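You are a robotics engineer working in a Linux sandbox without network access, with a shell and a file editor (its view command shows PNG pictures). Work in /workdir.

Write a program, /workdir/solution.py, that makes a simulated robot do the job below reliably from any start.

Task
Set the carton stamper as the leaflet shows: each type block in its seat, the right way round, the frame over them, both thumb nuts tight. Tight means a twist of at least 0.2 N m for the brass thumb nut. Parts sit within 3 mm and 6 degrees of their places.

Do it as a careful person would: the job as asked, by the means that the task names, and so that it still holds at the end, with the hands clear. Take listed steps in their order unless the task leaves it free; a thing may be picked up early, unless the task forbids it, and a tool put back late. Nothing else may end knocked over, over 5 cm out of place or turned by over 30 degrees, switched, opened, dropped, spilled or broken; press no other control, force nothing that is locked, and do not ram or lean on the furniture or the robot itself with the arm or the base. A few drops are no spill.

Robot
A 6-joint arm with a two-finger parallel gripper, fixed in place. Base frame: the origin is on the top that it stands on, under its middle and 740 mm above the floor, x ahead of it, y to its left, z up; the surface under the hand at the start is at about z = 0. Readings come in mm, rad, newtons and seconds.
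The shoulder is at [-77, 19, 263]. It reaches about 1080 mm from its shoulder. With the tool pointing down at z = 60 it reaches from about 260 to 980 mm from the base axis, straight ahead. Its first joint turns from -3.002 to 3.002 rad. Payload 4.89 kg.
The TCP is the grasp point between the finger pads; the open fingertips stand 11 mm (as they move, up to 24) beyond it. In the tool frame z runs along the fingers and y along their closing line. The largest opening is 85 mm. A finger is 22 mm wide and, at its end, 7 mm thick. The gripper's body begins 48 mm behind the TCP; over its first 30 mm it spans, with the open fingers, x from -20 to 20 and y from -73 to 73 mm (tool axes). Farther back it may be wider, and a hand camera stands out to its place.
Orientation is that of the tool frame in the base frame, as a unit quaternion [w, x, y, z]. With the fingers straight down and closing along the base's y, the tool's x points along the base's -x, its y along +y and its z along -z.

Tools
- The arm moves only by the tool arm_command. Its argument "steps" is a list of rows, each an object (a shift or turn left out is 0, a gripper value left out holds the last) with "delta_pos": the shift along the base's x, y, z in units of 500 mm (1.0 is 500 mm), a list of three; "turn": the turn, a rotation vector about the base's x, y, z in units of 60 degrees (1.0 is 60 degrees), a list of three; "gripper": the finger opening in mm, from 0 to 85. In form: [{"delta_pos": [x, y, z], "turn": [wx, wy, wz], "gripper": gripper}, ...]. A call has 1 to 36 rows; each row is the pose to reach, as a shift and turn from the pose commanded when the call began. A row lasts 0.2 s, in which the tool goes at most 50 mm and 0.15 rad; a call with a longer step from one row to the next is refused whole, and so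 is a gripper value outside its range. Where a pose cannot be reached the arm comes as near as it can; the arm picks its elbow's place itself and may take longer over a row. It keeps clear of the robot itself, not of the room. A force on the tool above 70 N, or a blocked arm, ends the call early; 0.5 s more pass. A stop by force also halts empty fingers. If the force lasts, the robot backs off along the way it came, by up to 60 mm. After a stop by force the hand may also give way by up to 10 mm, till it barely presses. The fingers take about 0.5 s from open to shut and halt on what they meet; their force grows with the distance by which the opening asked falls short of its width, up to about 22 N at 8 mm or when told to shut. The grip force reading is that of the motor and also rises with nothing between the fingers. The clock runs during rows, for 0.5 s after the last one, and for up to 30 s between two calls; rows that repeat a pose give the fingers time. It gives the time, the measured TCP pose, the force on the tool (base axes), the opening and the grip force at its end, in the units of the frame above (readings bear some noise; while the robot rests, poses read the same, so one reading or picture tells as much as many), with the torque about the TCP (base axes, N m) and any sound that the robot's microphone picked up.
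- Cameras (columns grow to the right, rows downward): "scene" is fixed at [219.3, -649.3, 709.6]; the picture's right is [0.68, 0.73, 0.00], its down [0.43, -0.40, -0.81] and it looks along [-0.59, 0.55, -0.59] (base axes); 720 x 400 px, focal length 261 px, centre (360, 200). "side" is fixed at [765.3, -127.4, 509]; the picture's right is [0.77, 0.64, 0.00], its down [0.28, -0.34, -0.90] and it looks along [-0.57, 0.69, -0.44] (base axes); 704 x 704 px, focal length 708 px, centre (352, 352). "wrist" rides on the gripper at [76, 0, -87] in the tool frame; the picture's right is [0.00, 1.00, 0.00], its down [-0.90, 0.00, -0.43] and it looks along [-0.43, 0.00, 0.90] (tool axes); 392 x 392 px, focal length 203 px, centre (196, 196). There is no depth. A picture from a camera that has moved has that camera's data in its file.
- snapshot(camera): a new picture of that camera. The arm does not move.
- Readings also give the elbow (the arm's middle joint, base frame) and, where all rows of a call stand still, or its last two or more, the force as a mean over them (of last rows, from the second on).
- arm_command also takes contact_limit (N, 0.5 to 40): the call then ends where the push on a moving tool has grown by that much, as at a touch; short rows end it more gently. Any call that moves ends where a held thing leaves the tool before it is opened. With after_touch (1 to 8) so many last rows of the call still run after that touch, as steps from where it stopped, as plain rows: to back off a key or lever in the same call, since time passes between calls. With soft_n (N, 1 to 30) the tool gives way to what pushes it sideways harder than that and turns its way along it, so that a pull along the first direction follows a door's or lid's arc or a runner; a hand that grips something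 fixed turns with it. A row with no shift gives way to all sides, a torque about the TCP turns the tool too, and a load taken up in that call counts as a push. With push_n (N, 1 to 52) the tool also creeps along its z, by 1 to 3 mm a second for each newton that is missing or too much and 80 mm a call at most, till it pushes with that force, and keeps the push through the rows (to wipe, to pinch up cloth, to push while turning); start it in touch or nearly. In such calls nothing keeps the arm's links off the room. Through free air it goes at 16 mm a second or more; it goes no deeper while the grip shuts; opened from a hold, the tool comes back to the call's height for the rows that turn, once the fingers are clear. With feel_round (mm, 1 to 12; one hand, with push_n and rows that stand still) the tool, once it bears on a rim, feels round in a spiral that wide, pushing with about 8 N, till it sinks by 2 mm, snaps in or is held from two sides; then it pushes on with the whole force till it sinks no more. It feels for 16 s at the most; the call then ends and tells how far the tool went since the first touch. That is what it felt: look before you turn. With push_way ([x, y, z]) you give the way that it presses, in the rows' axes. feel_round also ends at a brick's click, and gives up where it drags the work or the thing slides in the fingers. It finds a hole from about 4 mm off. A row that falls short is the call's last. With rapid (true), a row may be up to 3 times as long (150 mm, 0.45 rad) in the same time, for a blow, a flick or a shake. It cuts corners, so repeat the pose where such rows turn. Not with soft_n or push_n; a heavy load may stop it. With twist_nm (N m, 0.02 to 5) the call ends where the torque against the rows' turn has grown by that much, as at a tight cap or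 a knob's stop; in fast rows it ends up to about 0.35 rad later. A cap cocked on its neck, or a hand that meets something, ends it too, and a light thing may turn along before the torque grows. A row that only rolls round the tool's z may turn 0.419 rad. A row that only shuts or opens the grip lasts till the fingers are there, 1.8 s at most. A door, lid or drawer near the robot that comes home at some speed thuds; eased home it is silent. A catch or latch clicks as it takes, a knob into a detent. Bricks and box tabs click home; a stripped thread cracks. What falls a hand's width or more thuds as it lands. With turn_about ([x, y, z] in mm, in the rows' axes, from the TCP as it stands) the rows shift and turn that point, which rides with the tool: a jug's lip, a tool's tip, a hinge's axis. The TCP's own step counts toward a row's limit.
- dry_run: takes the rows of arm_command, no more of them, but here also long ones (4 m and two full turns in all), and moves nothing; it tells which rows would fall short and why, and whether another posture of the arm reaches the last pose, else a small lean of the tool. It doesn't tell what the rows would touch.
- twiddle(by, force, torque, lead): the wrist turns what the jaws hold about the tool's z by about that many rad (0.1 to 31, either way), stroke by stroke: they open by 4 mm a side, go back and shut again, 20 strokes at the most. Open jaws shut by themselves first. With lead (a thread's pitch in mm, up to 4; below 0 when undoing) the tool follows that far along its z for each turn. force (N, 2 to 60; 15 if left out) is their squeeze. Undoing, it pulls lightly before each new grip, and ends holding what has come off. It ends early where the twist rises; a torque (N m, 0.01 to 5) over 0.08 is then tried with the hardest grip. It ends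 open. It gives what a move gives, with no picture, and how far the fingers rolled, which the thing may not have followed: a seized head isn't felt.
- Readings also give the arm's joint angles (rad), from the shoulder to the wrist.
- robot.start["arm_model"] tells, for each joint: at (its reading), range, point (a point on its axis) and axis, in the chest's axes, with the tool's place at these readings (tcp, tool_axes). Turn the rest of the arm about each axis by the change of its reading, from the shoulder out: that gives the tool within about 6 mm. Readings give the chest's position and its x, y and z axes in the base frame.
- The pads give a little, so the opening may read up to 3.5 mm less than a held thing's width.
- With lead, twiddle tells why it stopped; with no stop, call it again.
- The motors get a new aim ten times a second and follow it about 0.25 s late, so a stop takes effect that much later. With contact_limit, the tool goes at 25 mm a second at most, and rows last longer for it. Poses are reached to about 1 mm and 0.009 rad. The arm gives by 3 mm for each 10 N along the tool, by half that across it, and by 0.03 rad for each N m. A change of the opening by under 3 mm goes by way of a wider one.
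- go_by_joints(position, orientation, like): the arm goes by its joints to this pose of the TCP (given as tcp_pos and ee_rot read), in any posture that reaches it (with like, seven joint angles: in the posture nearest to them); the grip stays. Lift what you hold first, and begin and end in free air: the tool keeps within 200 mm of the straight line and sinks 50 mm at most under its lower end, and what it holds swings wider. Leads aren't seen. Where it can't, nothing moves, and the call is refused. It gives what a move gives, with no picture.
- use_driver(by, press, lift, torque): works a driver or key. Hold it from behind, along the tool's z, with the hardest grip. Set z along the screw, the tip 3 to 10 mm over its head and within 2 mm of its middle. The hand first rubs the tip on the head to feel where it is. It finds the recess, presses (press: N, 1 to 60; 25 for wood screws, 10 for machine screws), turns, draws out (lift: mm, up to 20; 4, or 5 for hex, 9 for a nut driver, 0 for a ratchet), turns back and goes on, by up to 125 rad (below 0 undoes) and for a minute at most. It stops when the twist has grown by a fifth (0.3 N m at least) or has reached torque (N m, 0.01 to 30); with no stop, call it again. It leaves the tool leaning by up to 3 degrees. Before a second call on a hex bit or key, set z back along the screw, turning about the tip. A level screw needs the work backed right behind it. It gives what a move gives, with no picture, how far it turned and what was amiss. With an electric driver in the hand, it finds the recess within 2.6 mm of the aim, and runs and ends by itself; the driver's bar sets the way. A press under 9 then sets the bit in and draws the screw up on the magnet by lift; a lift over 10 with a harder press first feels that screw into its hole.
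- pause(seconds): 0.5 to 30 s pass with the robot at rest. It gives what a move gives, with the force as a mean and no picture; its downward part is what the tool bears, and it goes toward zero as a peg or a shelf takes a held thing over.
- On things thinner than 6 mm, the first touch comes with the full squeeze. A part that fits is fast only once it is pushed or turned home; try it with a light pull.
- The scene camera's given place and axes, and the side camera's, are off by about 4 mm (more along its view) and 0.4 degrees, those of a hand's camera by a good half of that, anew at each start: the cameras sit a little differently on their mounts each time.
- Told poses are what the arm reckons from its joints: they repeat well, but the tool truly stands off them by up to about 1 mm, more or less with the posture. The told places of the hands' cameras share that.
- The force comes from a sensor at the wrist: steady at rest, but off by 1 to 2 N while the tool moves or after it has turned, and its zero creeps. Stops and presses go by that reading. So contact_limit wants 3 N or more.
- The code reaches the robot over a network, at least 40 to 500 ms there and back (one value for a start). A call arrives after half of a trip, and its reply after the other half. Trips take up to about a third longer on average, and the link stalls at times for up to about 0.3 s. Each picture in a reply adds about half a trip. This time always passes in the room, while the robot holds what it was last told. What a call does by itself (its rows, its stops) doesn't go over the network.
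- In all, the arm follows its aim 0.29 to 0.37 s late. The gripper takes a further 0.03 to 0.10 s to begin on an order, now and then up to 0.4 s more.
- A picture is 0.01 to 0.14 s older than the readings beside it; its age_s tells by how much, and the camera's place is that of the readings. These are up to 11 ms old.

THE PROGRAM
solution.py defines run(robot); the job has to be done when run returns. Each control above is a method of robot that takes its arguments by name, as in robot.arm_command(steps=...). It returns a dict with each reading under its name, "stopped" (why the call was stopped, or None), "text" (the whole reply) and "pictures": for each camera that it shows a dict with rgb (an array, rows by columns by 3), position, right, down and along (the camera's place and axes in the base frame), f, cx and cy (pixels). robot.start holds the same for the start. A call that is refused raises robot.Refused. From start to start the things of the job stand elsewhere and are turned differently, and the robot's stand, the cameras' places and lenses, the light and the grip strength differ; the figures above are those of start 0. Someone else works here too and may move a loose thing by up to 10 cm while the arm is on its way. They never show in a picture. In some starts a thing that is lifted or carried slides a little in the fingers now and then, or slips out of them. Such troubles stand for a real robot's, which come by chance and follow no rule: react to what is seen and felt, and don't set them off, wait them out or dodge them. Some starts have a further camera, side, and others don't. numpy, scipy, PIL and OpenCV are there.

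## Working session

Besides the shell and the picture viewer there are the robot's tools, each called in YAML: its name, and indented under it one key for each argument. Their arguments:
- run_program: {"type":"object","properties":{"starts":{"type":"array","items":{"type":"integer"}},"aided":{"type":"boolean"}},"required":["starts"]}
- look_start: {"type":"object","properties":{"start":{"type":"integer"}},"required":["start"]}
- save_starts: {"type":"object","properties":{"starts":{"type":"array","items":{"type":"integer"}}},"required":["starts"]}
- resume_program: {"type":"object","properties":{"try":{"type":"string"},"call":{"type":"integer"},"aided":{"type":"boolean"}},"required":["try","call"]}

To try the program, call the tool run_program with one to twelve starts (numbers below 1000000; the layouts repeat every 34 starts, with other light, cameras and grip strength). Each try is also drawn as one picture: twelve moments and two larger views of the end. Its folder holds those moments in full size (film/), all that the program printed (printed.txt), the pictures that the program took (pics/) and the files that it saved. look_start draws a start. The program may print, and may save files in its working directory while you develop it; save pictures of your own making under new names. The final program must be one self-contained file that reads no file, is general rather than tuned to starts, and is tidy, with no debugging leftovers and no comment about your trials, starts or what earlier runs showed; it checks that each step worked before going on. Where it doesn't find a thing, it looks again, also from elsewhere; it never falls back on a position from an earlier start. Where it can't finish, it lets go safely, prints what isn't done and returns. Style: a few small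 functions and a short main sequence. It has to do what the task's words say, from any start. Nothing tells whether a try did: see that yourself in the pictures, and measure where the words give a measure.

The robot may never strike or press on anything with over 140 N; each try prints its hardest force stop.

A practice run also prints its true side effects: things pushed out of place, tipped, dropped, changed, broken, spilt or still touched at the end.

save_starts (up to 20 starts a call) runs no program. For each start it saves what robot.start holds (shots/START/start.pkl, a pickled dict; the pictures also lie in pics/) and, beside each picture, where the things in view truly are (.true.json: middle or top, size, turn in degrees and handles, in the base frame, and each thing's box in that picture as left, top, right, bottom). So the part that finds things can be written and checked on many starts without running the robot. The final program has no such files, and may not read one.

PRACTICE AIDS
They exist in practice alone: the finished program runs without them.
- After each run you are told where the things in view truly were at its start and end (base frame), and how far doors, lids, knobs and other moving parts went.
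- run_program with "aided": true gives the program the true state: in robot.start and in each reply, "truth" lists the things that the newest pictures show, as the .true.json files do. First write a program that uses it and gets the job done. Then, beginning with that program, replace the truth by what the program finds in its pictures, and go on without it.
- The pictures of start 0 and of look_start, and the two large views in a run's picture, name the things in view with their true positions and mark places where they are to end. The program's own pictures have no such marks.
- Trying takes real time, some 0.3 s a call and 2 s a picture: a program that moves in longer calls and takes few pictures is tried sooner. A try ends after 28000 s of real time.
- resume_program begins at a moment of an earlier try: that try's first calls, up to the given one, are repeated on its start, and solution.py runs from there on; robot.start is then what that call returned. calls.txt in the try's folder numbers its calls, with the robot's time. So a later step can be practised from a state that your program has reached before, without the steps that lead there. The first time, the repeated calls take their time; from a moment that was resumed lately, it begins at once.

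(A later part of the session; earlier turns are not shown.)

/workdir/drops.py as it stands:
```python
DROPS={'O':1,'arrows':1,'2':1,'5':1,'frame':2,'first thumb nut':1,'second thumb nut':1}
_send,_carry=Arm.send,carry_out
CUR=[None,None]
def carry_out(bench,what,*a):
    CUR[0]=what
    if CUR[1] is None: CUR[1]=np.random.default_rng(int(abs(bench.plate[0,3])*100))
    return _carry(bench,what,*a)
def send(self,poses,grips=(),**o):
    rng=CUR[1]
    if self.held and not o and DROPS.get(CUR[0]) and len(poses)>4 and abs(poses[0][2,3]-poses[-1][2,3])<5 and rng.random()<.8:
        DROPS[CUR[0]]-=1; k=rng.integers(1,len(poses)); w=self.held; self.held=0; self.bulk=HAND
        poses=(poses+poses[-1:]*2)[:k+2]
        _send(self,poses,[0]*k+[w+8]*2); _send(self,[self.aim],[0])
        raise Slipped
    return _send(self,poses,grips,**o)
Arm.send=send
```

View /workdir/v/a.png

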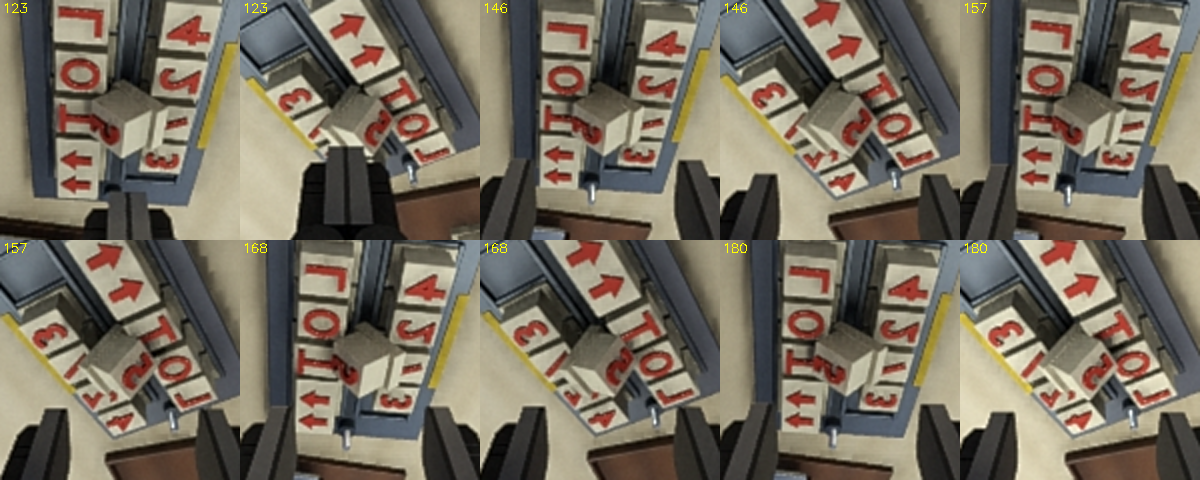

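```bash
cd /workdir && wc -l src/*.py debug.py drops.py && cat src/a_geom.py
```

```text
  249 src/a_geom.py
  115 src/b_edges.py
   97 src/c_parts.py
  157 src/m_arm.py
  305 src/n_bench.py
  339 src/p_job.py
   37 debug.py
   16 drops.py
 1315 total
"""Sets the carton stamper: nine type blocks in their seats, the frame over them, two thumb nuts tight.

Lengths are in mm and poses are 4 x 4 matrices in the base frame. Only the wrist camera is used.
"""
from contextlib import suppress
from itertools import chain, islice, product

import cv2
import numpy as np
from numpy.lib.stride_tricks import sliding_window_view
from numpy.linalg import inv, norm
from scipy import ndimage
from scipy.spatial.transform import Rotation

DEG = np.pi / 180

# How far a fit may shift and turn a pose: within its plane, also in height, and in all ways.
FLAT, UPRIGHT, FREE = [3, 3, 0, 0, 0, 0.1], [3, 3, 4, 0, 0, 0.1], [3, 3, 4, 0.3, 0.3, 0.2]


# ---------------------------------------------------------------- geometry

def nudge(six):
    """The pose of a shift and a rotation vector."""
    out = np.eye(4)
    out[:3, :3] = cv2.Rodrigues(np.array(six[3:], float))[0]
    out[:3, 3] = six[:3]
    return out


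def pose(x=0.0, y=0.0, z=0.0, yaw=0.0):
    return nudge([x, y, z, 0, 0, yaw])


def raised(place, by):
    return pose(z=by) @ place


def level(point, height):
    """A point brought to another height."""
    return np.array([point[0], point[1], height], float)


def apply(place, points):
    return np.asarray(points, float) @ place[:3, :3].T + place[:3, 3]


def yaw_of(place):
    """The turn of a pose's y axis, which for the hand is the closing line."""
    return np.arctan2(-place[0, 1], place[1, 1])


def tilt_of(place):
    return np.arccos(np.clip(place[2, 2], -1, 1))


def bearing(point):
    return np.arctan2(point[1], point[0])


def rotation_vector(place):
    return Rotation.from_matrix(place[:3, :3]).as_rotvec()


def apart(one, other):
    """The distance and the angle between two poses."""
    return norm(one[:3, 3] - other[:3, 3]), norm(rotation_vector(inv(one) @ other))


def sits(place, seats, distance, degrees):
    """Whether a pose is close to one of some seats."""
    return any(np.less(apart(place, seat), (distance, degrees * DEG)).all() for seat in seats)


def wrap(angle):
    return (angle + np.pi) % (2 * np.pi) - np.pi


def grid(half_x, half_y, step, z=0.0):
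    """Level points round the origin; columns run along x and rows along y."""
    x, y = np.meshgrid(*(step * np.arange(-round(h / step), round(h / step) + 1.0) for h in (half_x, half_y)))
    return np.dstack([x, y, np.full_like(x, z)])


def cube(half, step):
    return np.array(list(product(range(-half, half + 1, step), repeat=3)))


def solve(residuals, spread, start=None, scale=0.5, rounds=4):
    """Robust least squares for small parameters, each expected within its spread (0: fixed)."""
    spread = np.asarray(spread, float)
    free = np.diag(spread)[spread > 0]
    x = np.zeros(len(free)) if start is None else start[spread > 0] / spread[spread > 0]
    for _ in range(rounds):
        error = residuals(x @ free)
        slope = np.array([residuals(x @ free + row / 20) - residuals(x @ free - row / 20) for row in free]) * 10
        weighted = slope / (scale ** 2 + error ** 2)
        x -= np.linalg.solve(weighted @ slope.T + np.eye(len(x)), weighted @ error + x)
    return x @ free


def best(fits):
    """Of some results that end with their match, the one that matches best."""
    return max(fits, key=lambda fit: fit[-1], default=(None, 0.0))


# ---------------------------------------------------------------- pictures

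def redness(rgb):
    return rgb @ np.float32([1, -2, 1]) / 100


def bright_red(rgb):
    """Red type from afar, where it blurs with its pale face; the dark wood counts for little."""
    red, green, blue = cv2.split(rgb)
    excess = red + blue - green * np.percentile((red + blue) / (green + 1), 30)
    return np.minimum(excess, 2 * (red - green)).clip(0) * red / np.percentile(red, 80) ** 2


def yellowness(rgb):
    return np.log((rgb[..., :2].min(-1) + 30) / (rgb[..., 2] + 30))


def blueness(rgb):
    return np.log((rgb[..., 2] + 30) / (rgb[..., 0] + 30))


def brass(rgb):
    excess = rgb[..., 1] - rgb[..., 2]
    return np.tanh((excess - np.percentile(excess, 85)).clip(0) / 70)


def paleness(rgb):
    least = rgb.min(-1)
    return (least / np.percentile(least, 60)).clip(0.9)


def printed_paper(rgb):
    pale = ndimage.gaussian_filter(rgb.min(-1) / (rgb.max(-1) + 30), 0.7).clip(0.58)
    paper = ndimage.grey_closing(pale, 13)
    return 3 * (paper + ndimage.grey_closing(paper - pale, 41))


def sample(image, pixels, how=cv2.INTER_LINEAR):
    flat = np.clip(pixels, -9, 9999).reshape(-1, pixels.shape[-2], 2).astype(np.float32)
    return cv2.remap(image, flat, None, how).reshape(pixels.shape[:-1] + image.shape[2:])


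class View:
    """A wrist picture with its camera's pose; `clear` marks the pixels that nothing hides."""

    def __init__(self, picture, hand, opening, mount):
        self.rgb = picture["rgb"].astype(np.float32)
        self.told = pose(*picture["position"])
        axes = np.column_stack([picture[k] for k in ("right", "down", "along")])
        self.told[:3, :3] = Rotation.from_matrix(axes).as_matrix()
        self.camera, self.hand = self.told @ mount, hand
        self.focal, self.centre = picture["f"], np.array([picture["cx"], picture["cy"]]) - 0.5
        self.clear = np.zeros(self.rgb.shape[:2], np.float32)
        self.clear[2:int(self.centre[1] + self.focal / 3), 2:-2] = 1
        reach = np.interp(opening, [28, 44, 60, 85], [25, 23, 20, 12])
        for side in (-1, 1):
            finger = [(x, side * (opening / 2 + y), z) for x in (-13, 13) for y in (-1, 17) for z in (-30, reach)]
            outline = cv2.convexHull(self.project(apply(hand, finger)).round().astype(np.int32))
            cv2.fillConvexPoly(self.clear, outline, 0)

    def project(self, points):
        local = apply(inv(self.camera), points)
        return self.centre + self.focal * local[..., :2] / np.maximum(local[..., 2:], 1)

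    def shows(self, points):
        return sample(self.clear, self.project(points)) > 0.99

    def hide(self, place, half_x, half_y):
        """Leaves out the pixels that show a rectangle."""
        camera = inv(place) @ self.camera
        pixels = np.dstack(np.indices(self.clear.shape)[::-1])
        rays = np.insert((pixels - self.centre) / self.focal, 2, 1, axis=-1) @ camera[:3, :3].T
        depth = -camera[2, 3] / (rays[..., 2] + 1e-9)
        hits = abs(camera[:3, 3] + rays * depth[..., None])
        self.clear[(depth > 0) & (hits[..., 0] < half_x) & (hits[..., 1] < half_y)] = 0


def mosaic(views, cue, points):
    """A cue at points in the room, as a mean over the views that show them; near views count most."""
    total, count = 1e-4 * np.median(cue(views[0].rgb)), 1e-4
    for view in views:
        pixels = view.project(points)
        weight = sample(view.clear, pixels) * (400 / norm(points - view.camera[:3, 3], axis=-1)) ** 6
        total, count = total + weight * sample(cue(view.rgb), pixels), count + weight
    return total / count


def peaks(points, strength, size, least):
    found = (strength == ndimage.maximum_filter(strength, size)) & (strength > least)
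    return list(points[found][np.argsort(-strength[found])])


def spots(views, cue, centre, half, least):
    """Places round a centre, and at its height, where a cue stands out; the strongest first."""
    points = centre + grid(half, half, 2)
    shown = ndimage.gaussian_filter(mosaic(views, cue, points), 2.5)
    return peaks(points, ndimage.white_tophat(shown, 20), 19, least)


class Pattern:
    """What a thing looks like: points on and round it, and how strongly a cue shows at each."""

    def __init__(self, cue, points, values, noise):
        self.cue, self.noise = cue, noise
        self.points, self.values = points.reshape(-1, 3), values.ravel().astype(np.float32)

    def correlation(self, shown, seen=slice(None)):
        wanted = self.values[seen] - self.values[seen].mean()
        wanted /= len(wanted) * wanted.std() + 1e-6
        return np.tensordot(wanted, shown, 1) / np.sqrt(shown.var(0) + self.noise ** 2)

    def search(self, views, centre, half, step, turns=36):
        """The upright pose within `half` of a centre that matches best, and how well (up to 1)."""
        heights, layer = np.unique(self.points[:, 2], return_inverse=True)
        places = centre + grid(half, half, step)
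        rim = int(norm(self.points[:, :2], axis=1).max() / step) + 1
        wide = (len(places) // 2 + rim) * step
        maps = np.float32(mosaic(views, self.cue, centre + [grid(wide, wide, step, z) for z in heights]))
        windows = sliding_window_view(maps, places.shape[:2], axis=(1, 2))
        yaws = np.arange(turns) * 2 * np.pi / turns
        cells = [rim + (apply(pose(yaw=yaw), self.points) / step).round().astype(int) for yaw in yaws]
        scores = np.array([self.correlation(windows[layer, cell[:, 1], cell[:, 0]]) for cell in cells])
        turn, row, column = np.unravel_index(scores.argmax(), scores.shape)
        return pose(*places[row, column], yaws[turn]), scores.max()

    def fit(self, views, place, spread):
        """Refines a pose. Gives it, and how well the views match it."""
        seen = [(v, self.cue(v.rgb), v.shows(apply(place, self.points))) for v in views]
        seen = [entry for entry in seen if entry[2].mean() > 0.4]
        if not seen:
            return place, 0.0

        def shown(change):
            points = apply(place @ nudge(change), self.points)
            return [(sample(image, view.project(points[mask])), mask) for view, image, mask in seen]

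        def scaled(values):
            return (values - values.mean()) / (values.std() + 1e-6)
        change = solve(lambda c: np.concatenate([scaled(s) - scaled(self.values[m]) for s, m in shown(c)]),
                       spread, scale=2, rounds=8)
        return place @ nudge(change), np.mean([self.correlation(*entry) for entry in shown(change)])
```

```bash
cd /workdir && cat src/b_edges.py src/c_parts.py
```

```text
# ---------------------------------------------------------------- edges

def rectangle(half_x, half_y, top, wall, y0=0.0, sense=1):
    """Points along the top edges of a box (sense 1) or a window (-1): place, outward normal, wall height."""
    rows = []
    for s in (-1, 1):
        rows += [(x, y0 + s * half_y, top, 0, s * sense, 0, wall) for x in np.arange(3 - half_x, half_x - 2, 4)]
        rows += [(s * half_x, y0 + y, top, s * sense, 0, 0, wall) for y in np.arange(3 - half_y, half_y - 2, 2)]
    return np.array(rows, float)


def circle(radius, top, wall, x0=0.0, sense=1, count=16):
    return np.array([(x0 + radius * np.cos(a), radius * np.sin(a), top, sense * np.cos(a), sense * np.sin(a), 0, wall)
                     for a in np.arange(count) * 2 * np.pi / count])


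def match_edges(view, place, model, reach, cue):
    """For the model's points: where, across its edge, the picture has its steepest step."""
    points, outward = model[:, :3].copy(), model[:, 3:6]
    facing = (((inv(place) @ view.camera)[:3, 3] - points) * outward).sum(1) > 0
    points[facing, 2] -= model[facing, 6]
    pixels = view.project(apply(place, points))
    along = view.project(apply(place, points + np.cross([0, 0, 1], outward))) - pixels
    along /= norm(along, axis=1, keepdims=True) + 1e-9
    across = along[:, ::-1] * [-1, 1]
    offsets = np.arange(-reach - 1, reach + 1.1, 0.25)
    line = pixels[:, None] + offsets[:, None] * across[:, None]
    profile = np.mean([sample(view.rgb, line + k * along[:, None], cv2.INTER_CUBIC) for k in (-1, 0, 1)], axis=0)
    slope = 4 * ndimage.gaussian_filter1d(profile, 2.5, axis=1, order=1, mode="nearest")
    step = norm(slope, axis=2) / 1.7 if cue is None else slope @ cue
    best = (step * np.exp(-(offsets / (reach + 1)) ** 2))[:, 1:-1].argmax(1) + 1
    a, b, c = (step[np.arange(len(best)), best + k] for k in (-1, 0, 1))
    offset = offsets[best] + np.clip(0.125 * (c - a) / np.maximum(2 * b - a - c, 1e-3), -1, 1)
    seen = sample(view.clear, line).min(1) > 0.99
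    return points[seen], (pixels + offset[:, None] * across)[seen], across[seen], b[seen] > 5, outward[seen]


def edge_errors(views, matches, place):
    """How many pixels each point of a model lies off its edge; many where none was found."""
    return np.concatenate([np.where(found, ((view.project(apply(place, points)) - pixels) * across).sum(1), 99)
                           for view, (points, pixels, across, found, _) in zip(views, matches)])


def edge_share(views, matches, place):
    """The share of the visible edges that fit: of the long sides or of the ends, whichever is less."""
    sides = np.vstack([match[-1] for match in matches])[:, :2] ** 2
    return min((abs(edge_errors(views, matches, place)) < 1) @ sides / (sides.sum(0) + 3))


def fit_edges(views, place, model, spread, cue=None, reaches=(8, 4, 2)):
    """Refines a pose by a model's edges. Gives the pose and the share of them that fit."""
    change = np.zeros(6)
    for reach in reaches:
        matches = [match_edges(view, place @ nudge(change), model, reach, cue) for view in views]
        change = solve(lambda c: edge_errors(views, matches, place @ nudge(c)), spread, change, reach / 4)
    return place @ nudge(change), edge_share(views, matches, place @ nudge(change))


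def edge_maps(view):
    """How clearly an edge runs through each pixel, for eight directions."""
    shade = np.log(view.rgb.mean(-1) + 20)
    slope = ndimage.gaussian_filter(shade, 0.8, (0, 1)) + 1j * ndimage.gaussian_filter(shade, 0.8, (1, 0))
    slopes = slope * np.exp(-1j * np.pi / 8 * np.arange(8))[:, None, None]
    maps = np.float32(np.tanh((abs(slopes.imag) - 1.5 * abs(slopes.real)).clip(0) / 0.015)) * view.clear
    return ndimage.gaussian_filter(maps, (0, 1, 1)) - 0.5 * ndimage.gaussian_filter(maps, (0, 4, 4))


class Solid:
    """Boxes stacked along z, each by its middle's height and its half sizes; found by their outline."""

    def __init__(self, heights, halves):
        self.centres, self.halves = np.outer(heights, [0, 0, 1]), np.array(halves)
        unit = [np.roll([(a, b, t), (a, b, t + 0.1)], axis, 1)
                for a, b, t, axis in product((-1, 1), (-1, 1), (-0.75, -0.25, 0.25, 0.75), range(3))]
        self.pieces = np.vstack([centre + half * unit for centre, half in zip(self.centres, self.halves)])

    def visible(self, sight):
        """The pieces of the edges that the solid itself does not hide from a direction."""
        rays = self.pieces[:, :1] + np.outer([1, 4, 9, 16], sight / norm(sight))
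        outside = (abs(rays[:, :, None] - self.centres) > self.halves - 0.01).any(-1)
        return self.pieces[outside.all((1, 2))]

    def search(self, views, centre, half, step, turns):
        """For each turn, the pose round a centre that matches best and how well; the best first."""
        places = centre + cube(half, step)
        scores = np.zeros((len(turns), len(places)), np.float32)
        for view in views:
            shifts = (view.project(places) - view.project(centre)).round().astype(int)
            rim = abs(shifts).max()
            maps = np.pad(edge_maps(view), [(0,), (rim,), (rim,)])
            windows = sliding_window_view(maps, (2 * rim + 1, 2 * rim + 1), axis=(1, 2))
            for score, turn in zip(scores, turns):
                ends = view.project(centre + self.visible((view.camera[:3, 3] - centre) @ turn) @ turn.T)
                along = np.complex64((ends[:, 1] - ends[:, 0]) @ [1, 1j])
                way = np.round(np.angle(along) * 8 / np.pi).astype(int) % 8
                x, y = ends[:, 0].round().astype(int).clip(0, np.subtract(view.clear.shape[::-1], 1)).T
                shown = np.tensordot(abs(along) / abs(along).sum(), windows[way, y, x], 1)
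                score += shown[shifts[:, 1] + rim, shifts[:, 0] + rim] / len(views)
        poses = np.tile(np.eye(4), (len(turns), 1, 1))
        poses[:, :3, :3], poses[:, :3, 3] = turns, places[scores.argmax(1)]
        return sorted(zip(poses, scores.max(1)), key=lambda fit: -fit[1])

    def find(self, views, centre, allowed):
        """The allowed pose of any tilt near a centre that matches best, and by how much it beats the average turn."""
        views = [view for view in views if view.shows(centre[None]).all()]
        if len(views) < 2:
            return None, 0.0
        angles = product(range(0, 360, 15), (8, 30, 50, 70, 90, 105, 125, 148, 172), range(0, 180, 18))
        fits = self.search(views, centre, 22, 2, Rotation.from_euler("ZYZ", list(angles), True).as_matrix())
        rough = [place for place, _ in fits[:500] if allowed(place)][:6]
        fine = Rotation.from_rotvec(cube(8, 4) * DEG).as_matrix()
        place, match = best(self.search(views, place[:3, 3], 3, 1, fine @ place[:3, :3])[0] for place in rough)
        return place, match - fits[len(fits) // 2][1]


# ---------------------------------------------------------------- the parts

# The leaflet's seats in its order, in the plate's frame (yellow strip towards -y, type upright towards +y).
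SEATS = {"L": (58, 26), "O": (29, 26), "T": (0, 26), "arrows": (-43.5, 26),
         "4": (58, -26), "2": (29, -26), "7": (0, -26), "3": (-29, -26), "5": (-58, -26)}
STUDS = {"first thumb nut": 89, "second thumb nut": -89}
TWIST = 0.26  # N m that a nut must bear: the 0.2 asked for, and a margin for the sensor's noise

# Heights over the table of the parts' tops on the plate.
SEATED_FACE, SEATED_FRAME, STARTED_NUT, SEATED_NUT = 43, 25.5, 44, 38.3

# Outlines of the mirrored type, in quarters of a millimetre.
OUTLINES = {
    "L": "26,42 10,42 10,-26 -26,-26 -26,-42 26,-42",
    "O": "0,42 14,39 26,30 33,16 36,0 33,-16 26,-30 14,-39 0,-42 -14,-39 -26,-30 -33,-16 -36,0 -33,16 -26,30 -14,39"
         "/0,26 11,23 19,13 22,0 19,-13 11,-23 0,-26 -11,-23 -19,-13 -22,0 -19,13 -11,23",
    "T": "-35,42 -35,26 -8,26 -8,-42 8,-42 8,26 35,26 35,42",
    "arrows": "44,44 12,4 32,4 32,-36 56,-36 56,4 76,4/-44,44 -12,4 -32,4 -32,-36 -56,-36 -56,4 -76,4",
    "4": "-12,42 -20,42 -20,-2 -28,-2 -28,-16 -20,-16 -20,-42 -4,-42 -4,-16 28,-16 28,-8/-4,11 6,-2 -4,-2",
    "2": "26,34 16,41 6,42 -4,40 -12,35 -18,26 -21,16 -18,2 -3,-26 -26,-26 -26,-42 30,-42 3,-5 -4,9 -3,19 4,25 "
         "14,25 26,13",
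    "7": "-27,42 9,-43 23,-37 -3,26 27,26 27,42",
    "3": "21,37 12,41 0,42 -12,37 -19,28 -21,16 -15,1 -21,-8 -22,-20 -15,-35 -4,-41 8,-42 22,-36 22,-18 12,-25 2,-26 "
         "-5,-20 -4,-11 9,-6 9,9 -3,14 -4,20 2,25 12,26 21,21",
    "5": "-20,42 -20,26 3,26 3,12 -11,8 -20,-1 -24,-11 -23,-24 -18,-33 -8,-40 4,-42 16,-40 24,-35 24,-18 12,-26 0,-25 "
         "-7,-20 -8,-11 0,-4 19,-4 19,42",
    "1": "-8,42 -8,-42 8,-42 8,42",
}


def block_seats(name):
    """The poses on the plate in which a block's face is the right way round."""
    return [pose(*SEATS[name], SEATED_FACE, turn) for turn in ((0, np.pi) if name == "O" else (0,))]


def block_size(name):
    """A block's size over its flange, which is 2 mm wider and 9 mm longer than its body."""
    return np.array([54.5 if name == "arrows" else 26, 36, 31])


def block_solid(name):
    half = block_size(name)[0] / 2
    return Solid([-10.5, 4], [(half, 18, 5), (half - 1, 13.5, 9.5)])


def type_pattern(outline):
    """The face of a type block; its origin is the middle of the face."""
    rings = [np.int32([point.split(",") for point in ring.split()]) for ring in outline.split("/")]
    drawn = cv2.fillPoly(np.zeros((241, 481), np.float32), [2 * ring + (240, 120) for ring in rings], 1)
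    points = grid(24 if rings[0].max() > 50 else 10.4, 12, 0.8)
    return Pattern(redness, points, sample(ndimage.gaussian_filter(drawn, 5), 8 * points[..., :2] + (240, 120)), 0.08)


def box_pattern(cue, half_x, half_y, step, place, hollow=np.inf):
    """A rectangle that shows a cue more strongly than a band round it."""
    points = grid(half_x + 2 * step, half_y + 2 * step, step)
    depth = ([half_x, half_y] - abs(points[..., :2])).min(-1)
    return Pattern(cue, apply(place, points[depth < hollow]), np.clip(depth[depth < hollow] / step, -0.5, 0.5), 0.1)


def frame_pattern():
    """The clamping frame with its two windows; its origin is the middle of its top."""
    points = grid(110, 60, 5)
    x, y = abs(points[..., 0]), abs(points[..., 1])
    return Pattern(blueness, points, (x < 103) & (y < 52) & ((x > 72.5) | (abs(y - 26) > 14.75)), 0.1)


def nut_pattern(boss):
    """A side of a thumb nut's head, with the hole's mouth standing out by the boss."""
    points = grid(17, 17, 0.8)
    points = points[norm(points, axis=-1) < 17]
    radius = norm(points, axis=-1)
    points[radius < 7, 2] = boss
    return Pattern(brass, points, np.clip(np.minimum(13 - radius, radius - 3), -0.75, 0.75), 0.03)


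def nut_profile():
    """A thumb nut on its edge, cut at its middle; its top faces +x."""
    points = grid(13, 17, 0.8)
    x, y = points[..., 0], abs(points[..., 1])
    depth = np.maximum(np.minimum(4.5 - abs(x), 13 - y), np.minimum(6.5 - abs(x + 2), 7 - y))
    return Pattern(brass, points, np.clip(depth, -0.75, 0.75), 0.03)


TYPE = {name: type_pattern(outline) for name, outline in OUTLINES.items()}
SHEET = nudge([0, -27, 133, 62.5 * DEG, 0, 0])
LEAFLET = box_pattern(printed_paper, 210, 150, 20, SHEET, hollow=65)
PLATE = box_pattern(blueness, 105, 62, 10, pose(z=12))
PLATE_EDGES = rectangle(105, 62, 12, 12)
OFF_STEEL = np.array([1, 0, -0.6])
NUT, NUT_UNDERSIDE, NUT_ON_EDGE = nut_pattern(0), nut_pattern(4), nut_profile()
FRAME = frame_pattern()
FRAME_EDGES = np.vstack([[row for row in rectangle(103, 50, 0, 0) if abs(row[0]) > 34],
                         *(rectangle(72.5, 14.75, 0, 0, y, -1) for y in (26, -26)),
                         *(circle(3.5, 0, 0, x, -1) for x in STUDS.values())])
```

```bash
cd /workdir && cat src/m_arm.py
```

```text
# ---------------------------------------------------------------- the arm

# Balls (tool x, y, z and radius) that enclose the hand, its camera and the wrist.
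HAND = np.array([(0, 0, 0, 38), (0, 45, -55, 35), (0, -45, -55, 35), (72, 0, -95, 35), (-55, 0, -95, 35),
                 (0, 0, -160, 55), (0, 0, -240, 65)])
LEANS = DEG * np.array([0, 11, -11, 22, -22, 33, -33])
LEAN_RANGE = DEG * np.array([-30, 55])  # within it the camera and the wrist stay above the other parts
FINGERTIP, CAMERA = 24, (76, 0, -87)

# Heights of the hand at which a held part clears the other parts, and the fingers clear the label printer.
CARRY, OVERHEAD = 92, 165


class Unfinished(Exception):
    """The job cannot be carried on."""


class Slipped(Exception):
    """A held part has left the fingers."""


def downward(x, y, z, yaw, lean=0.0):
    """A hand pose with the fingers down, leaning about their closing line."""
    return pose(x, y, z, yaw) @ nudge([0, 0, 0, 0, np.pi + lean, 0])


def lean_of(up, yaw):
    """The lean of a hand at this yaw whose fingers point against a direction."""
    return np.arctan2(up[0] * np.cos(yaw) + up[1] * np.sin(yaw), up[2])


def posture(hand):
    """The first joint's angle at a hand pose, and how far the elbow then stands behind the shoulder."""
    shoulder, upper_arm, forearm, wrist_aside, wrist_ahead = (60, 0, 263), 425, 392, 134, 100
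    x, y, up = apply(hand, [0, 0, -242]) - shoulder
    out = np.sqrt(max(x * x + y * y - wrist_aside ** 2, 0))
    span = max(np.hypot(out - wrist_ahead, up), 1)
    bend = np.arccos(min((span ** 2 + upper_arm ** 2 - forearm ** 2) / (2 * upper_arm * span), 1))
    pitch = np.arctan2(up, out - wrist_ahead) + bend
    return np.arctan2(y, x) - np.arctan2(wrist_aside, out), -upper_arm * np.cos(pitch)


class Arm:
    """The robot with its last readings; `aim` is the pose last commanded, `held` the width of what it holds."""

    def __init__(self, robot):
        self.robot, self.leaflet, self.bulk, self.held = robot, None, HAND, 0
        self.note(robot.start)
        self.aim = self.hand

    def note(self, reply):
        self.hand = pose(*reply["tcp_pos"])
        self.hand[:3, :3] = Rotation.from_quat(np.roll(reply["ee_rot"], -1)).as_matrix()
        self.opening, self.wrist, self.twist = reply["grip_width"], reply["joint angles"][-1], reply["ft_torque"][2]
        return reply

    def wrist_angle(self, hand):
        """The last joint's angle at a hand pose."""
        swing = posture(hand)[0] - posture(self.hand)[0]
        return wrap(self.wrist + swing - yaw_of(hand) + yaw_of(self.hand))

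    def between(self, start, goal):
        """The straight way between two poses, turning as the wrist allows: its function and its turn."""
        turn = wrap(yaw_of(goal) - yaw_of(start))
        turn += 2 * np.pi * round((self.wrist_angle(start) - self.wrist_angle(goal) - turn) / (2 * np.pi))
        tilt = rotation_vector(pose(yaw=-turn) @ goal @ inv(start))

        def at(t):
            place = pose(yaw=turn * t) @ nudge([0, 0, 0, *tilt * t]) @ start
            place[:3, 3] = start[:3, 3] + t * (goal[:3, 3] - start[:3, 3])
            return place
        return at, abs(turn) + norm(tilt)

    def clear(self, hand):
        """Whether the hand and its load keep off the leaflet, and they and the elbow off the wall behind it."""
        if posture(hand)[1] > 215:
            return False
        if self.leaflet is None:
            return True
        x, y, z = apply(inv(self.leaflet) @ hand, self.bulk[:, :3]).T
        front = apply(inv(self.leaflet @ SHEET) @ hand, self.bulk[:, :3])[:, 2]
        gap = np.hypot((abs(x) - 210).clip(0), np.maximum(front, z - 267).clip(0))
        return (np.minimum(gap, 100 - y) > self.bulk[:, 3] + 5).all()

    def route(self, goal):
        """The corners of a clear way to a pose: up, across and down, higher if need be. None if there is none."""
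        lowest = min(OVERHEAD, max(self.aim[2, 3], goal[2, 3]))
        for height in (lowest, lowest + 60, lowest + 150, 380):
            start, end = (raised(place, max(0, height - place[2, 3])) for place in (self.aim, goal))
            if all(map(self.clear, map(self.between(start, end)[0], np.linspace(0.04, 1, 25)))):
                return start, end, goal
        return None

    def rows(self, poses):
        """A call's rows for a way through some poses; their turns run on beyond half a turn."""
        rows, turn = [], np.zeros(3)
        for place in poses:
            short = rotation_vector(place @ inv(self.aim))
            turn = short if norm(short - turn) < np.pi else short * (1 - 2 * np.pi / norm(short))
            shift = place[:3, 3] - self.aim[:3, 3]
            rows.append({"delta_pos": (shift / 500).tolist(), "turn": (turn / (60 * DEG)).tolist()})
        return rows

    def can_reach(self, *goals):
        if all(abs(self.wrist_angle(goal)) < 2.9 and self.clear(goal) for goal in goals) and self.route(goals[0]):
            way = [self.between(*leg)[0](t / 6) for leg in zip((self.aim, *goals), goals) for t in range(1, 7)]
            with suppress(self.robot.Refused):
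                return "would fall short" not in self.robot.dry_run(steps=self.rows(way))
        return False

    def send(self, poses, grips=(), **options):
        """One call with a row for each pose. Tells whether it ran to its end."""
        rows = self.rows(poses)
        for row, opening in zip(rows, grips):
            row["gripper"] = float(opening)
        reply = self.note(self.robot.arm_command(steps=rows, **options))
        arrived = not reply["stopped"] and "out of reach" not in reply["text"]
        self.aim = poses[-1] if arrived and "push_n" not in options else self.hand
        if self.opening < self.held / 2 and self.held:
            self.held, self.bulk = 0, HAND
            raise Slipped
        if "left the tool" in (reply["stopped"] or ""):
            return self.move(poses[-1], 10, **options)
        return arrived

    def move(self, goal, step=48.0, **options):
        """Goes straight to a pose, starting and ending gently."""
        at, turn = self.between(self.aim, goal)
        count = 1.5 * max(norm(goal[:3, 3] - self.aim[:3, 3]), 335 * turn) / step
        legs = int(count // 32) + 1
        ease = np.linspace(0, 1, int(count / legs) + 2)[1:]
        ease = ease ** 2 * (3 - 2 * ease)
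        return count < 0.002 or all(self.send([at((leg + t) / legs) for t in ease], **options) for leg in range(legs))

    def travel(self, goal):
        """Goes to a pose in free air; slowly with a bulky load."""
        corners = self.route(goal)
        if not (corners and all(self.move(corner, 48 if self.bulk is HAND else 20) for corner in corners)):
            raise Unfinished("the arm's way is blocked")

    def touch(self, goal, force=4):
        """Creeps towards a pose and stops at a touch. Gives the height left to go."""
        self.move(goal, 7, contact_limit=force)
        return self.hand[2, 3] - goal[2, 3]

    def lift(self, by, step=30.0):
        return self.move(raised(self.aim, by), step)

    def rise_to(self, height):
        return self.lift(max(0, height - self.aim[2, 3]))

    def grip(self, opening):
        self.held, self.bulk = 0, HAND
        self.send([self.aim], [opening])
        return self.opening
```

```bash
cd /workdir && cat src/n_bench.py
```

```text
# ---------------------------------------------------------------- finding things

class Bench:
    """The arm, what is known of the things on the bench, and the ways of looking at them."""

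    def __init__(self, robot):
        self.arm, self.mount, self.plate = Arm(robot), np.eye(4), None
        self.overview, self.surveyed = [], 0
        self.faces, self.done = {}, set()
        self.last_seen, self.misses = None, 0

    def look(self, hand=None):
        arm = self.arm
        if hand is not None:
            arm.travel(hand)
        view = View(arm.robot.snapshot(camera="wrist")["pictures"]["wrist"], arm.hand, arm.opening, self.mount)
        if arm.leaflet is not None:
            view.hide(arm.leaflet @ SHEET, 212, 150)
        return view

    def look_from(self, hands):
        return [self.look(hand) for hand in hands if self.arm.can_reach(hand)]

    def look_at(self, point, *offsets):
        """Views of a point, with the hand at these offsets (tool axes) from it; none if it is out of reach."""
        for lean, turn in product(LEANS, (0, 60, -60, 120, -120)):
            hands = [downward(*point, bearing(point) + turn * DEG, lean) @ pose(*offset) for offset in offsets]
            if self.arm.can_reach(*hands):
                return [self.look(hand) for hand in hands]
        return []

    def look_round(self, centre, turns, out, height, lean=0):
        """Views from a ring over a centre: outwards, or inwards if `out` is below zero."""
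        return self.look_from(pose(*centre[:2], 0, bearing(centre) + turn * DEG) @ downward(out, 0, height, 0, lean * DEG)
                              for turn in turns)

    def survey(self):
        """A new overview of the bench, each time from other places."""
        shift, out, height = ((0, 170, 340), (25, 230, 360), (-25, 120, 350))[self.surveyed % 3]
        turns = shift + np.array([-140, -85, -30, 30, 85, 140])
        self.overview, self.surveyed = self.look_round(self.plate[:3, 3], turns, out, height), self.surveyed + 1
        return self.overview

    def surveys(self):
        """The overview at hand, then up to three new ones."""
        return filter(None, chain([self.overview], (self.survey() for _ in range(3))))


def find_plate(bench):
    """Looks for the plate from high up, in one direction after another."""
    here, yaw = bench.arm.aim[:3, 3] * [1, 1, 0], yaw_of(bench.arm.aim)
    here *= min(1, 500 / norm(here))
    for height, turn in product((420, 540), range(0, 360, 60)):
        for view in bench.look_from([downward(*here[:2], height, yaw + turn * DEG)]):
            place, match = PLATE.search([view], here, 600, 10, 24)
            views = bench.look_at(place[:3, 3], (0, 0, -340)) if match > 0.45 else []
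            if views:
                place = PLATE.search(views, place[:3, 3], 120, 5, 60)[0]
                place, share = fit_edges(views, place, PLATE_EDGES, UPRIGHT, OFF_STEEL)
                front, back = (mosaic(views, yellowness, apply(place, grid(35, 1, 1, 12) + [0, y, 0])).mean()
                               for y in (-58.5, 58.5))
                if share > 0.4 and abs(front - back) > 0.25:
                    return pose(*place[:2, 3], 0, yaw_of(place) + np.pi * (back > front))
    raise Unfinished("the stamp plate was not found")


def find_leaflet(bench):
    views, centre = [], bench.plate[:3, 3]
    for turns in ((-140, -50, 40, 130), (-95, -5, 85)):
        views += bench.look_round(centre, turns, 60, 420, -22)
        place, match = LEAFLET.search(views, centre, 600, 15, 48)
        if match > 0.5:
            return LEAFLET.search(views, place[:3, 3], 30, 4, 180)[0]
    raise Unfinished("the leaflet, which the hand must keep clear of, was not found")


def calibrate(views, plate):
    """The plate's pose and the camera's error on its mount, from views of the plate's outline."""
    def errors(trial):
        for view in views:
            view.camera = view.told @ nudge(trial[6:])
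        return edge_errors(views, matches, plate @ nudge(trial[:6]))
    change = np.zeros(12)
    for reach in (10, 6, 4, 2, 2):
        matches = [match_edges(view, plate @ nudge(change[:6]), PLATE_EDGES, reach, OFF_STEEL) for view in views]
        change = solve(errors, [9, 9, 0, 0, 0, 0.1, 3, 3, 4, 0.01, 0.01, 0.01], change, reach / 4)
        errors(change)
    return plate @ nudge(change[:6]), nudge(change[6:]), edge_share(views, matches, plate @ nudge(change[:6]))


def get_bearings(bench):
    """Finds the plate and the leaflet, and measures how the camera sits on the hand."""
    bench.arm.rise_to(420)
    for shift in (0, 20, -20):
        bench.plate = find_plate(bench)
        bench.arm.leaflet = find_leaflet(bench)
        views = bench.look_round(bench.plate[:3, 3], shift + np.array([110, -10, -130]), 40, 130)
        views += bench.look_round(bench.plate[:3, 3], shift + np.array([-70, 50]), 95, 150)
        if len(views) > 2:
            plate, mount, share = calibrate(views, bench.plate)
            if share > 0.65:
                bench.plate, bench.mount = plate, mount
                return
    raise Unfinished("the camera could not be checked against the plate")


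def track_plate(bench, hand=None):
    """Measures the plate anew and gives the views; low down if a hand pose on the plate tells how to turn."""
    for _ in range(3):
        if hand is None:
            views = bench.look_at(bench.plate[:3, 3], (-45, 55, -135), (-45, -55, -135))
        else:
            views = [bench.look(bench.plate @ downward(0, 0, CARRY, yaw_of(hand)) @ pose(15))]
        place, share = fit_edges(views, bench.plate, PLATE_EDGES, FLAT, OFF_STEEL) if views else (None, 0)
        log('plate', desc(inv(bench.plate) @ place), share)
        if share > 0.5:
            bench.plate = place
            return views
        dbg('plate lost')
        bench.plate, bench.overview, bench.faces = find_plate(bench), [], {}
    raise Unfinished("the stamp plate could not be measured")


def check_seats(bench):
    """Notes which blocks sit in their seats, the right way round."""
    views = track_plate(bench)
    for name in SEATS:
        seats = bench.plate @ block_seats(name)
        face, match = TYPE[name].fit(views, seats[0], UPRIGHT)
        if match > 0.5: log('check', name, desc(inv(seats[0]) @ face), match)
        if match > 0.85 and sits(face, seats, 2.7, 5):
            bench.done.add(name)
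            bench.faces[name] = face
        elif name in bench.done:
            dbg('unseated', name)
            bench.done.remove(name)
            bench.faces.pop(name, None)


def free_spots(bench):
    """Points of bare table with room for the fingers, the nearest to the plate first."""
    points = bench.plate[:3, 3] + grid(330, 330, 3)
    away = norm(points - bench.plate[:3, 3], axis=-1)
    overview = bench.survey()
    colour = mosaic(overview, blueness, points)
    table = np.median(colour[(away > 125) & (away < 160)])
    bare = (abs(colour - table) < 0.13) & (mosaic(overview, bright_red, points + [0, 0, 32]) < 0.08)
    room = 3 * ndimage.distance_transform_edt(ndimage.median_filter(bare, 3))
    points, cost = points[::8, ::8], (away + 15 * (70 - room).clip(0))[::8, ::8]
    return points[cost < 700][np.argsort(cost[cost < 700])][:40]


def read_type(view, spot):
    """The upright block that a view shows near a spot: its name, its face's pose and the match."""
    return best((name, *face.fit([view], face.search([view], spot, 14, 1.0, 24)[0], FLAT))
                for name, face in TYPE.items())


def unread(bench, spot):
    """Whether a point is well clear of every block that has been noted."""
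    return not any((abs(apply(inv(face), spot) + [0, 0, 15.5]) < block_size(name) / 2 + [6, 2, 8]).all()
                   for name, face in bench.faces.items())


def read_from_above(bench, near):
    """Notes the blocks that stand round a point."""
    near = level(near, 36)
    for view in bench.look_at(near, (-50, 0, -135)):
        for spot in spots([view], bright_red, near, 100, 0.06)[:14]:
            name, face, match = read_type(view, spot) if unread(bench, spot) else (None, None, 0)
            if match > 0.87:
                bench.faces.setdefault(name, face)


def read_tumbled(bench, name, near):
    """Notes a block that lies near a point in any way; if its face does not tell, it is the one named."""
    def allowed(middle):
        return middle[2, 3] > abs(middle[2, :3]) @ block_size(name) / 2 - 8 and unread(bench, middle[:3, 3])
    views = bench.look_round(near, range(-144, 180, 72), -60, OVERHEAD, -15)
    for height in (32, 62) if views else ():
        centres = [level(near, height), *spots(views, paleness, level(near, height), 70, 0.1)]
        for centre in [centre for centre in centres if unread(bench, centre)][:5]:
            middle, match = block_solid(name).find(views, centre, allowed)
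            log('tumbled', name, centre, len(views), match, middle is not None and desc(middle))
            if match > 0.17:
                face = middle @ pose(z=15.5)
                if tilt_of(face) < 10 * DEG:
                    name, face, _ = read_type(views[0], face[:3, 3])
                bench.faces[name] = face
                return


def block_leads(bench, name):
    """Looks for blocks, a place at a time: where one was last, then at the red and the pale spots of overviews."""
    middle = bench.plate[:3, 3] + [0, 0, 34]
    last = middle if bench.last_seen is None else bench.last_seen
    if bench.last_seen is not None:
        yield read_from_above(bench, last)
        yield read_tumbled(bench, name, last)
    for overview in bench.surveys():
        for spot in spots(overview, bright_red, middle, 550, 0.04)[:14]:
            if unread(bench, spot):
                yield read_from_above(bench, spot)
        pale = spots(overview, paleness, middle, 550, 0.1)[:24]
        for spot in sorted(pale, key=lambda s: norm(s - last) + 200 * (not unread(bench, s)))[:8]:
            yield read_tumbled(bench, name, spot)
        bench.faces = {known: face for known, face in bench.faces.items() if known in bench.done}


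def find_block(bench, name):
    """Roughly where a block's face is."""
    if name in bench.faces or any(name in bench.faces for _ in block_leads(bench, name)):
        return bench.faces.pop(name)
    raise Unfinished(f"type block {name} was not found")


def measure_block(bench, name, rough, hand):
    """A block's face from two close views over a hand pose, or None if it is not there."""
    views = bench.look_from([hand @ pose(-70, 0, -118), hand @ pose(z=-45)])
    if not views:
        return None
    face, _ = best(TYPE[name].search(views, level(rough[:, 3], z), 14, 1.0, 24) for z in range(31, 80, 6))
    if name == "O" and apart(face, rough)[1] > np.pi / 2:
        face = face @ pose(yaw=np.pi)
    upright, upright_match = TYPE[name].fit(views, face, UPRIGHT)
    leaning, match = TYPE[name].fit(views, upright, FREE)
    log('block', name, desc(leaning), tilt_of(leaning) / DEG, match, 100 * (match - upright_match))
    if match < 0.85 or read_type(views[0], upright[:3, 3])[0] != name:
        return None
    return upright if tilt_of(leaning) < 10 * DEG else leaning


def measure_frame(bench, near):
    """The frame's pose if it lies near a point, else None."""
    views = bench.look_at(level(near, 22), (-40, 45, -150), (-40, -45, -150))
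    if not views:
        return None
    rough, _ = best(FRAME.search(views, level(near, z), 60, 3, 120) for z in (6, 22, 36, 48))
    tilts = product((0, 0.17, -0.17, 0.35, -0.35), (0, 0.15, -0.15))
    starts = [raised(bench.plate, SEATED_FRAME)] + [rough @ nudge([0, 0, 0, *tilt, 0]) for tilt in tilts]
    starts += [raised(rough, z - rough[2, 3]) for z in (6, 22, 48)]
    place, share = best(fit_edges(views, start, FRAME_EDGES, [4, 4, 6, 0.1, 0.1, 0.05]) for start in starts)
    log('frame', desc(rough), desc(place), share)
    return place if share > 0.45 else None


def find_frame(bench):
    middle = bench.plate[:3, 3] + [0, 0, 22]
    searched = (FRAME.search(views, middle, 520, 7)[0][:3, 3] for views in bench.surveys())
    for near in chain([bench.last_seen], searched):
        if near is not None and (place := measure_frame(bench, near)) is not None:
            return place
    raise Unfinished("the clamping frame was not found")


def measure_flat_nut(views, near):
    """The pose of the top of a nut that shows its top or its underside, and the match."""
    side = best(NUT.search(views, level(near, z), 14, 1.0, 1) for z in range(8, 60, 4))[0]
    upright = NUT.fit(views, side, UPRIGHT)[0]
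    tilts = [(0, 0)] + [(0.6 * np.cos(a), 0.6 * np.sin(a)) for a in np.arange(6) * 60 * DEG]
    starts = [upright @ nudge([0, 0, -4, *tilt, 0]) @ pose(z=4) for tilt in tilts]
    top, match = best(NUT.fit(views, start, FREE) for start in starts)
    underside, other_match = best(NUT_UNDERSIDE.fit(views, start, FREE) for start in starts)
    log('nut', desc(top), match, 'under', desc(underside), 100 * (other_match - match))
    if other_match > match + 0.01:
        return underside @ nudge([0, 0, -9, np.pi, 0, 0]), other_match
    return upright if tilt_of(top) < 7 * DEG else top, match


def measure_nut(bench, near, half=25):
    """The pose of a nut's top if one lies near a point, else None."""
    near = level(near, 25)
    above = bench.look_at(near, (-76, 0, -90))
    if not above:
        return None
    flat, flat_match = NUT.search(above, near, half, 1.0, 1)
    profile, match = NUT_ON_EDGE.search(above, near, half, 1.0)
    log('nut above', desc(flat), flat_match, desc(profile), match)
    if max(match, flat_match) < 0.6:
        return None
    near = (profile if match > flat_match else flat)[:3, 3]
    views = bench.look_at(near, (-95, 70, -85), (-95, -70, -85), (0, 0, -75))
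    if not views:
        return None
    top, flat_match = measure_flat_nut(views, near)
    if match > flat_match:
        middle = best(NUT_ON_EDGE.search(views, level(near, z), 8, 1.0) for z in range(13, 60, 3))[0]
        top = pose(*middle[:3, 3], yaw_of(profile)) @ nudge([4.5, 0, 0, 0, np.pi / 2, 0])
    return top if max(match, flat_match) > 0.78 else None


def find_nut(bench):
    """A nut other than one that has been tightened."""
    def loose(point):
        x, y, _ = apply(inv(bench.plate), point)
        return all(np.hypot(x - stud, y) > 15 for name, stud in STUDS.items() if name in bench.done)
    middle = bench.plate[:3, 3] + [0, 0, 20]
    yellow = (spot for views in bench.surveys() for spot in spots(views, yellowness, middle, 550, 0.25)[:8])
    for near in chain([bench.last_seen], filter(loose, yellow)):
        top = None if near is None else measure_nut(bench, near)
        if top is not None and loose(top[:3, 3]):
            return top
    raise Unfinished("a thumb nut was not found")
```

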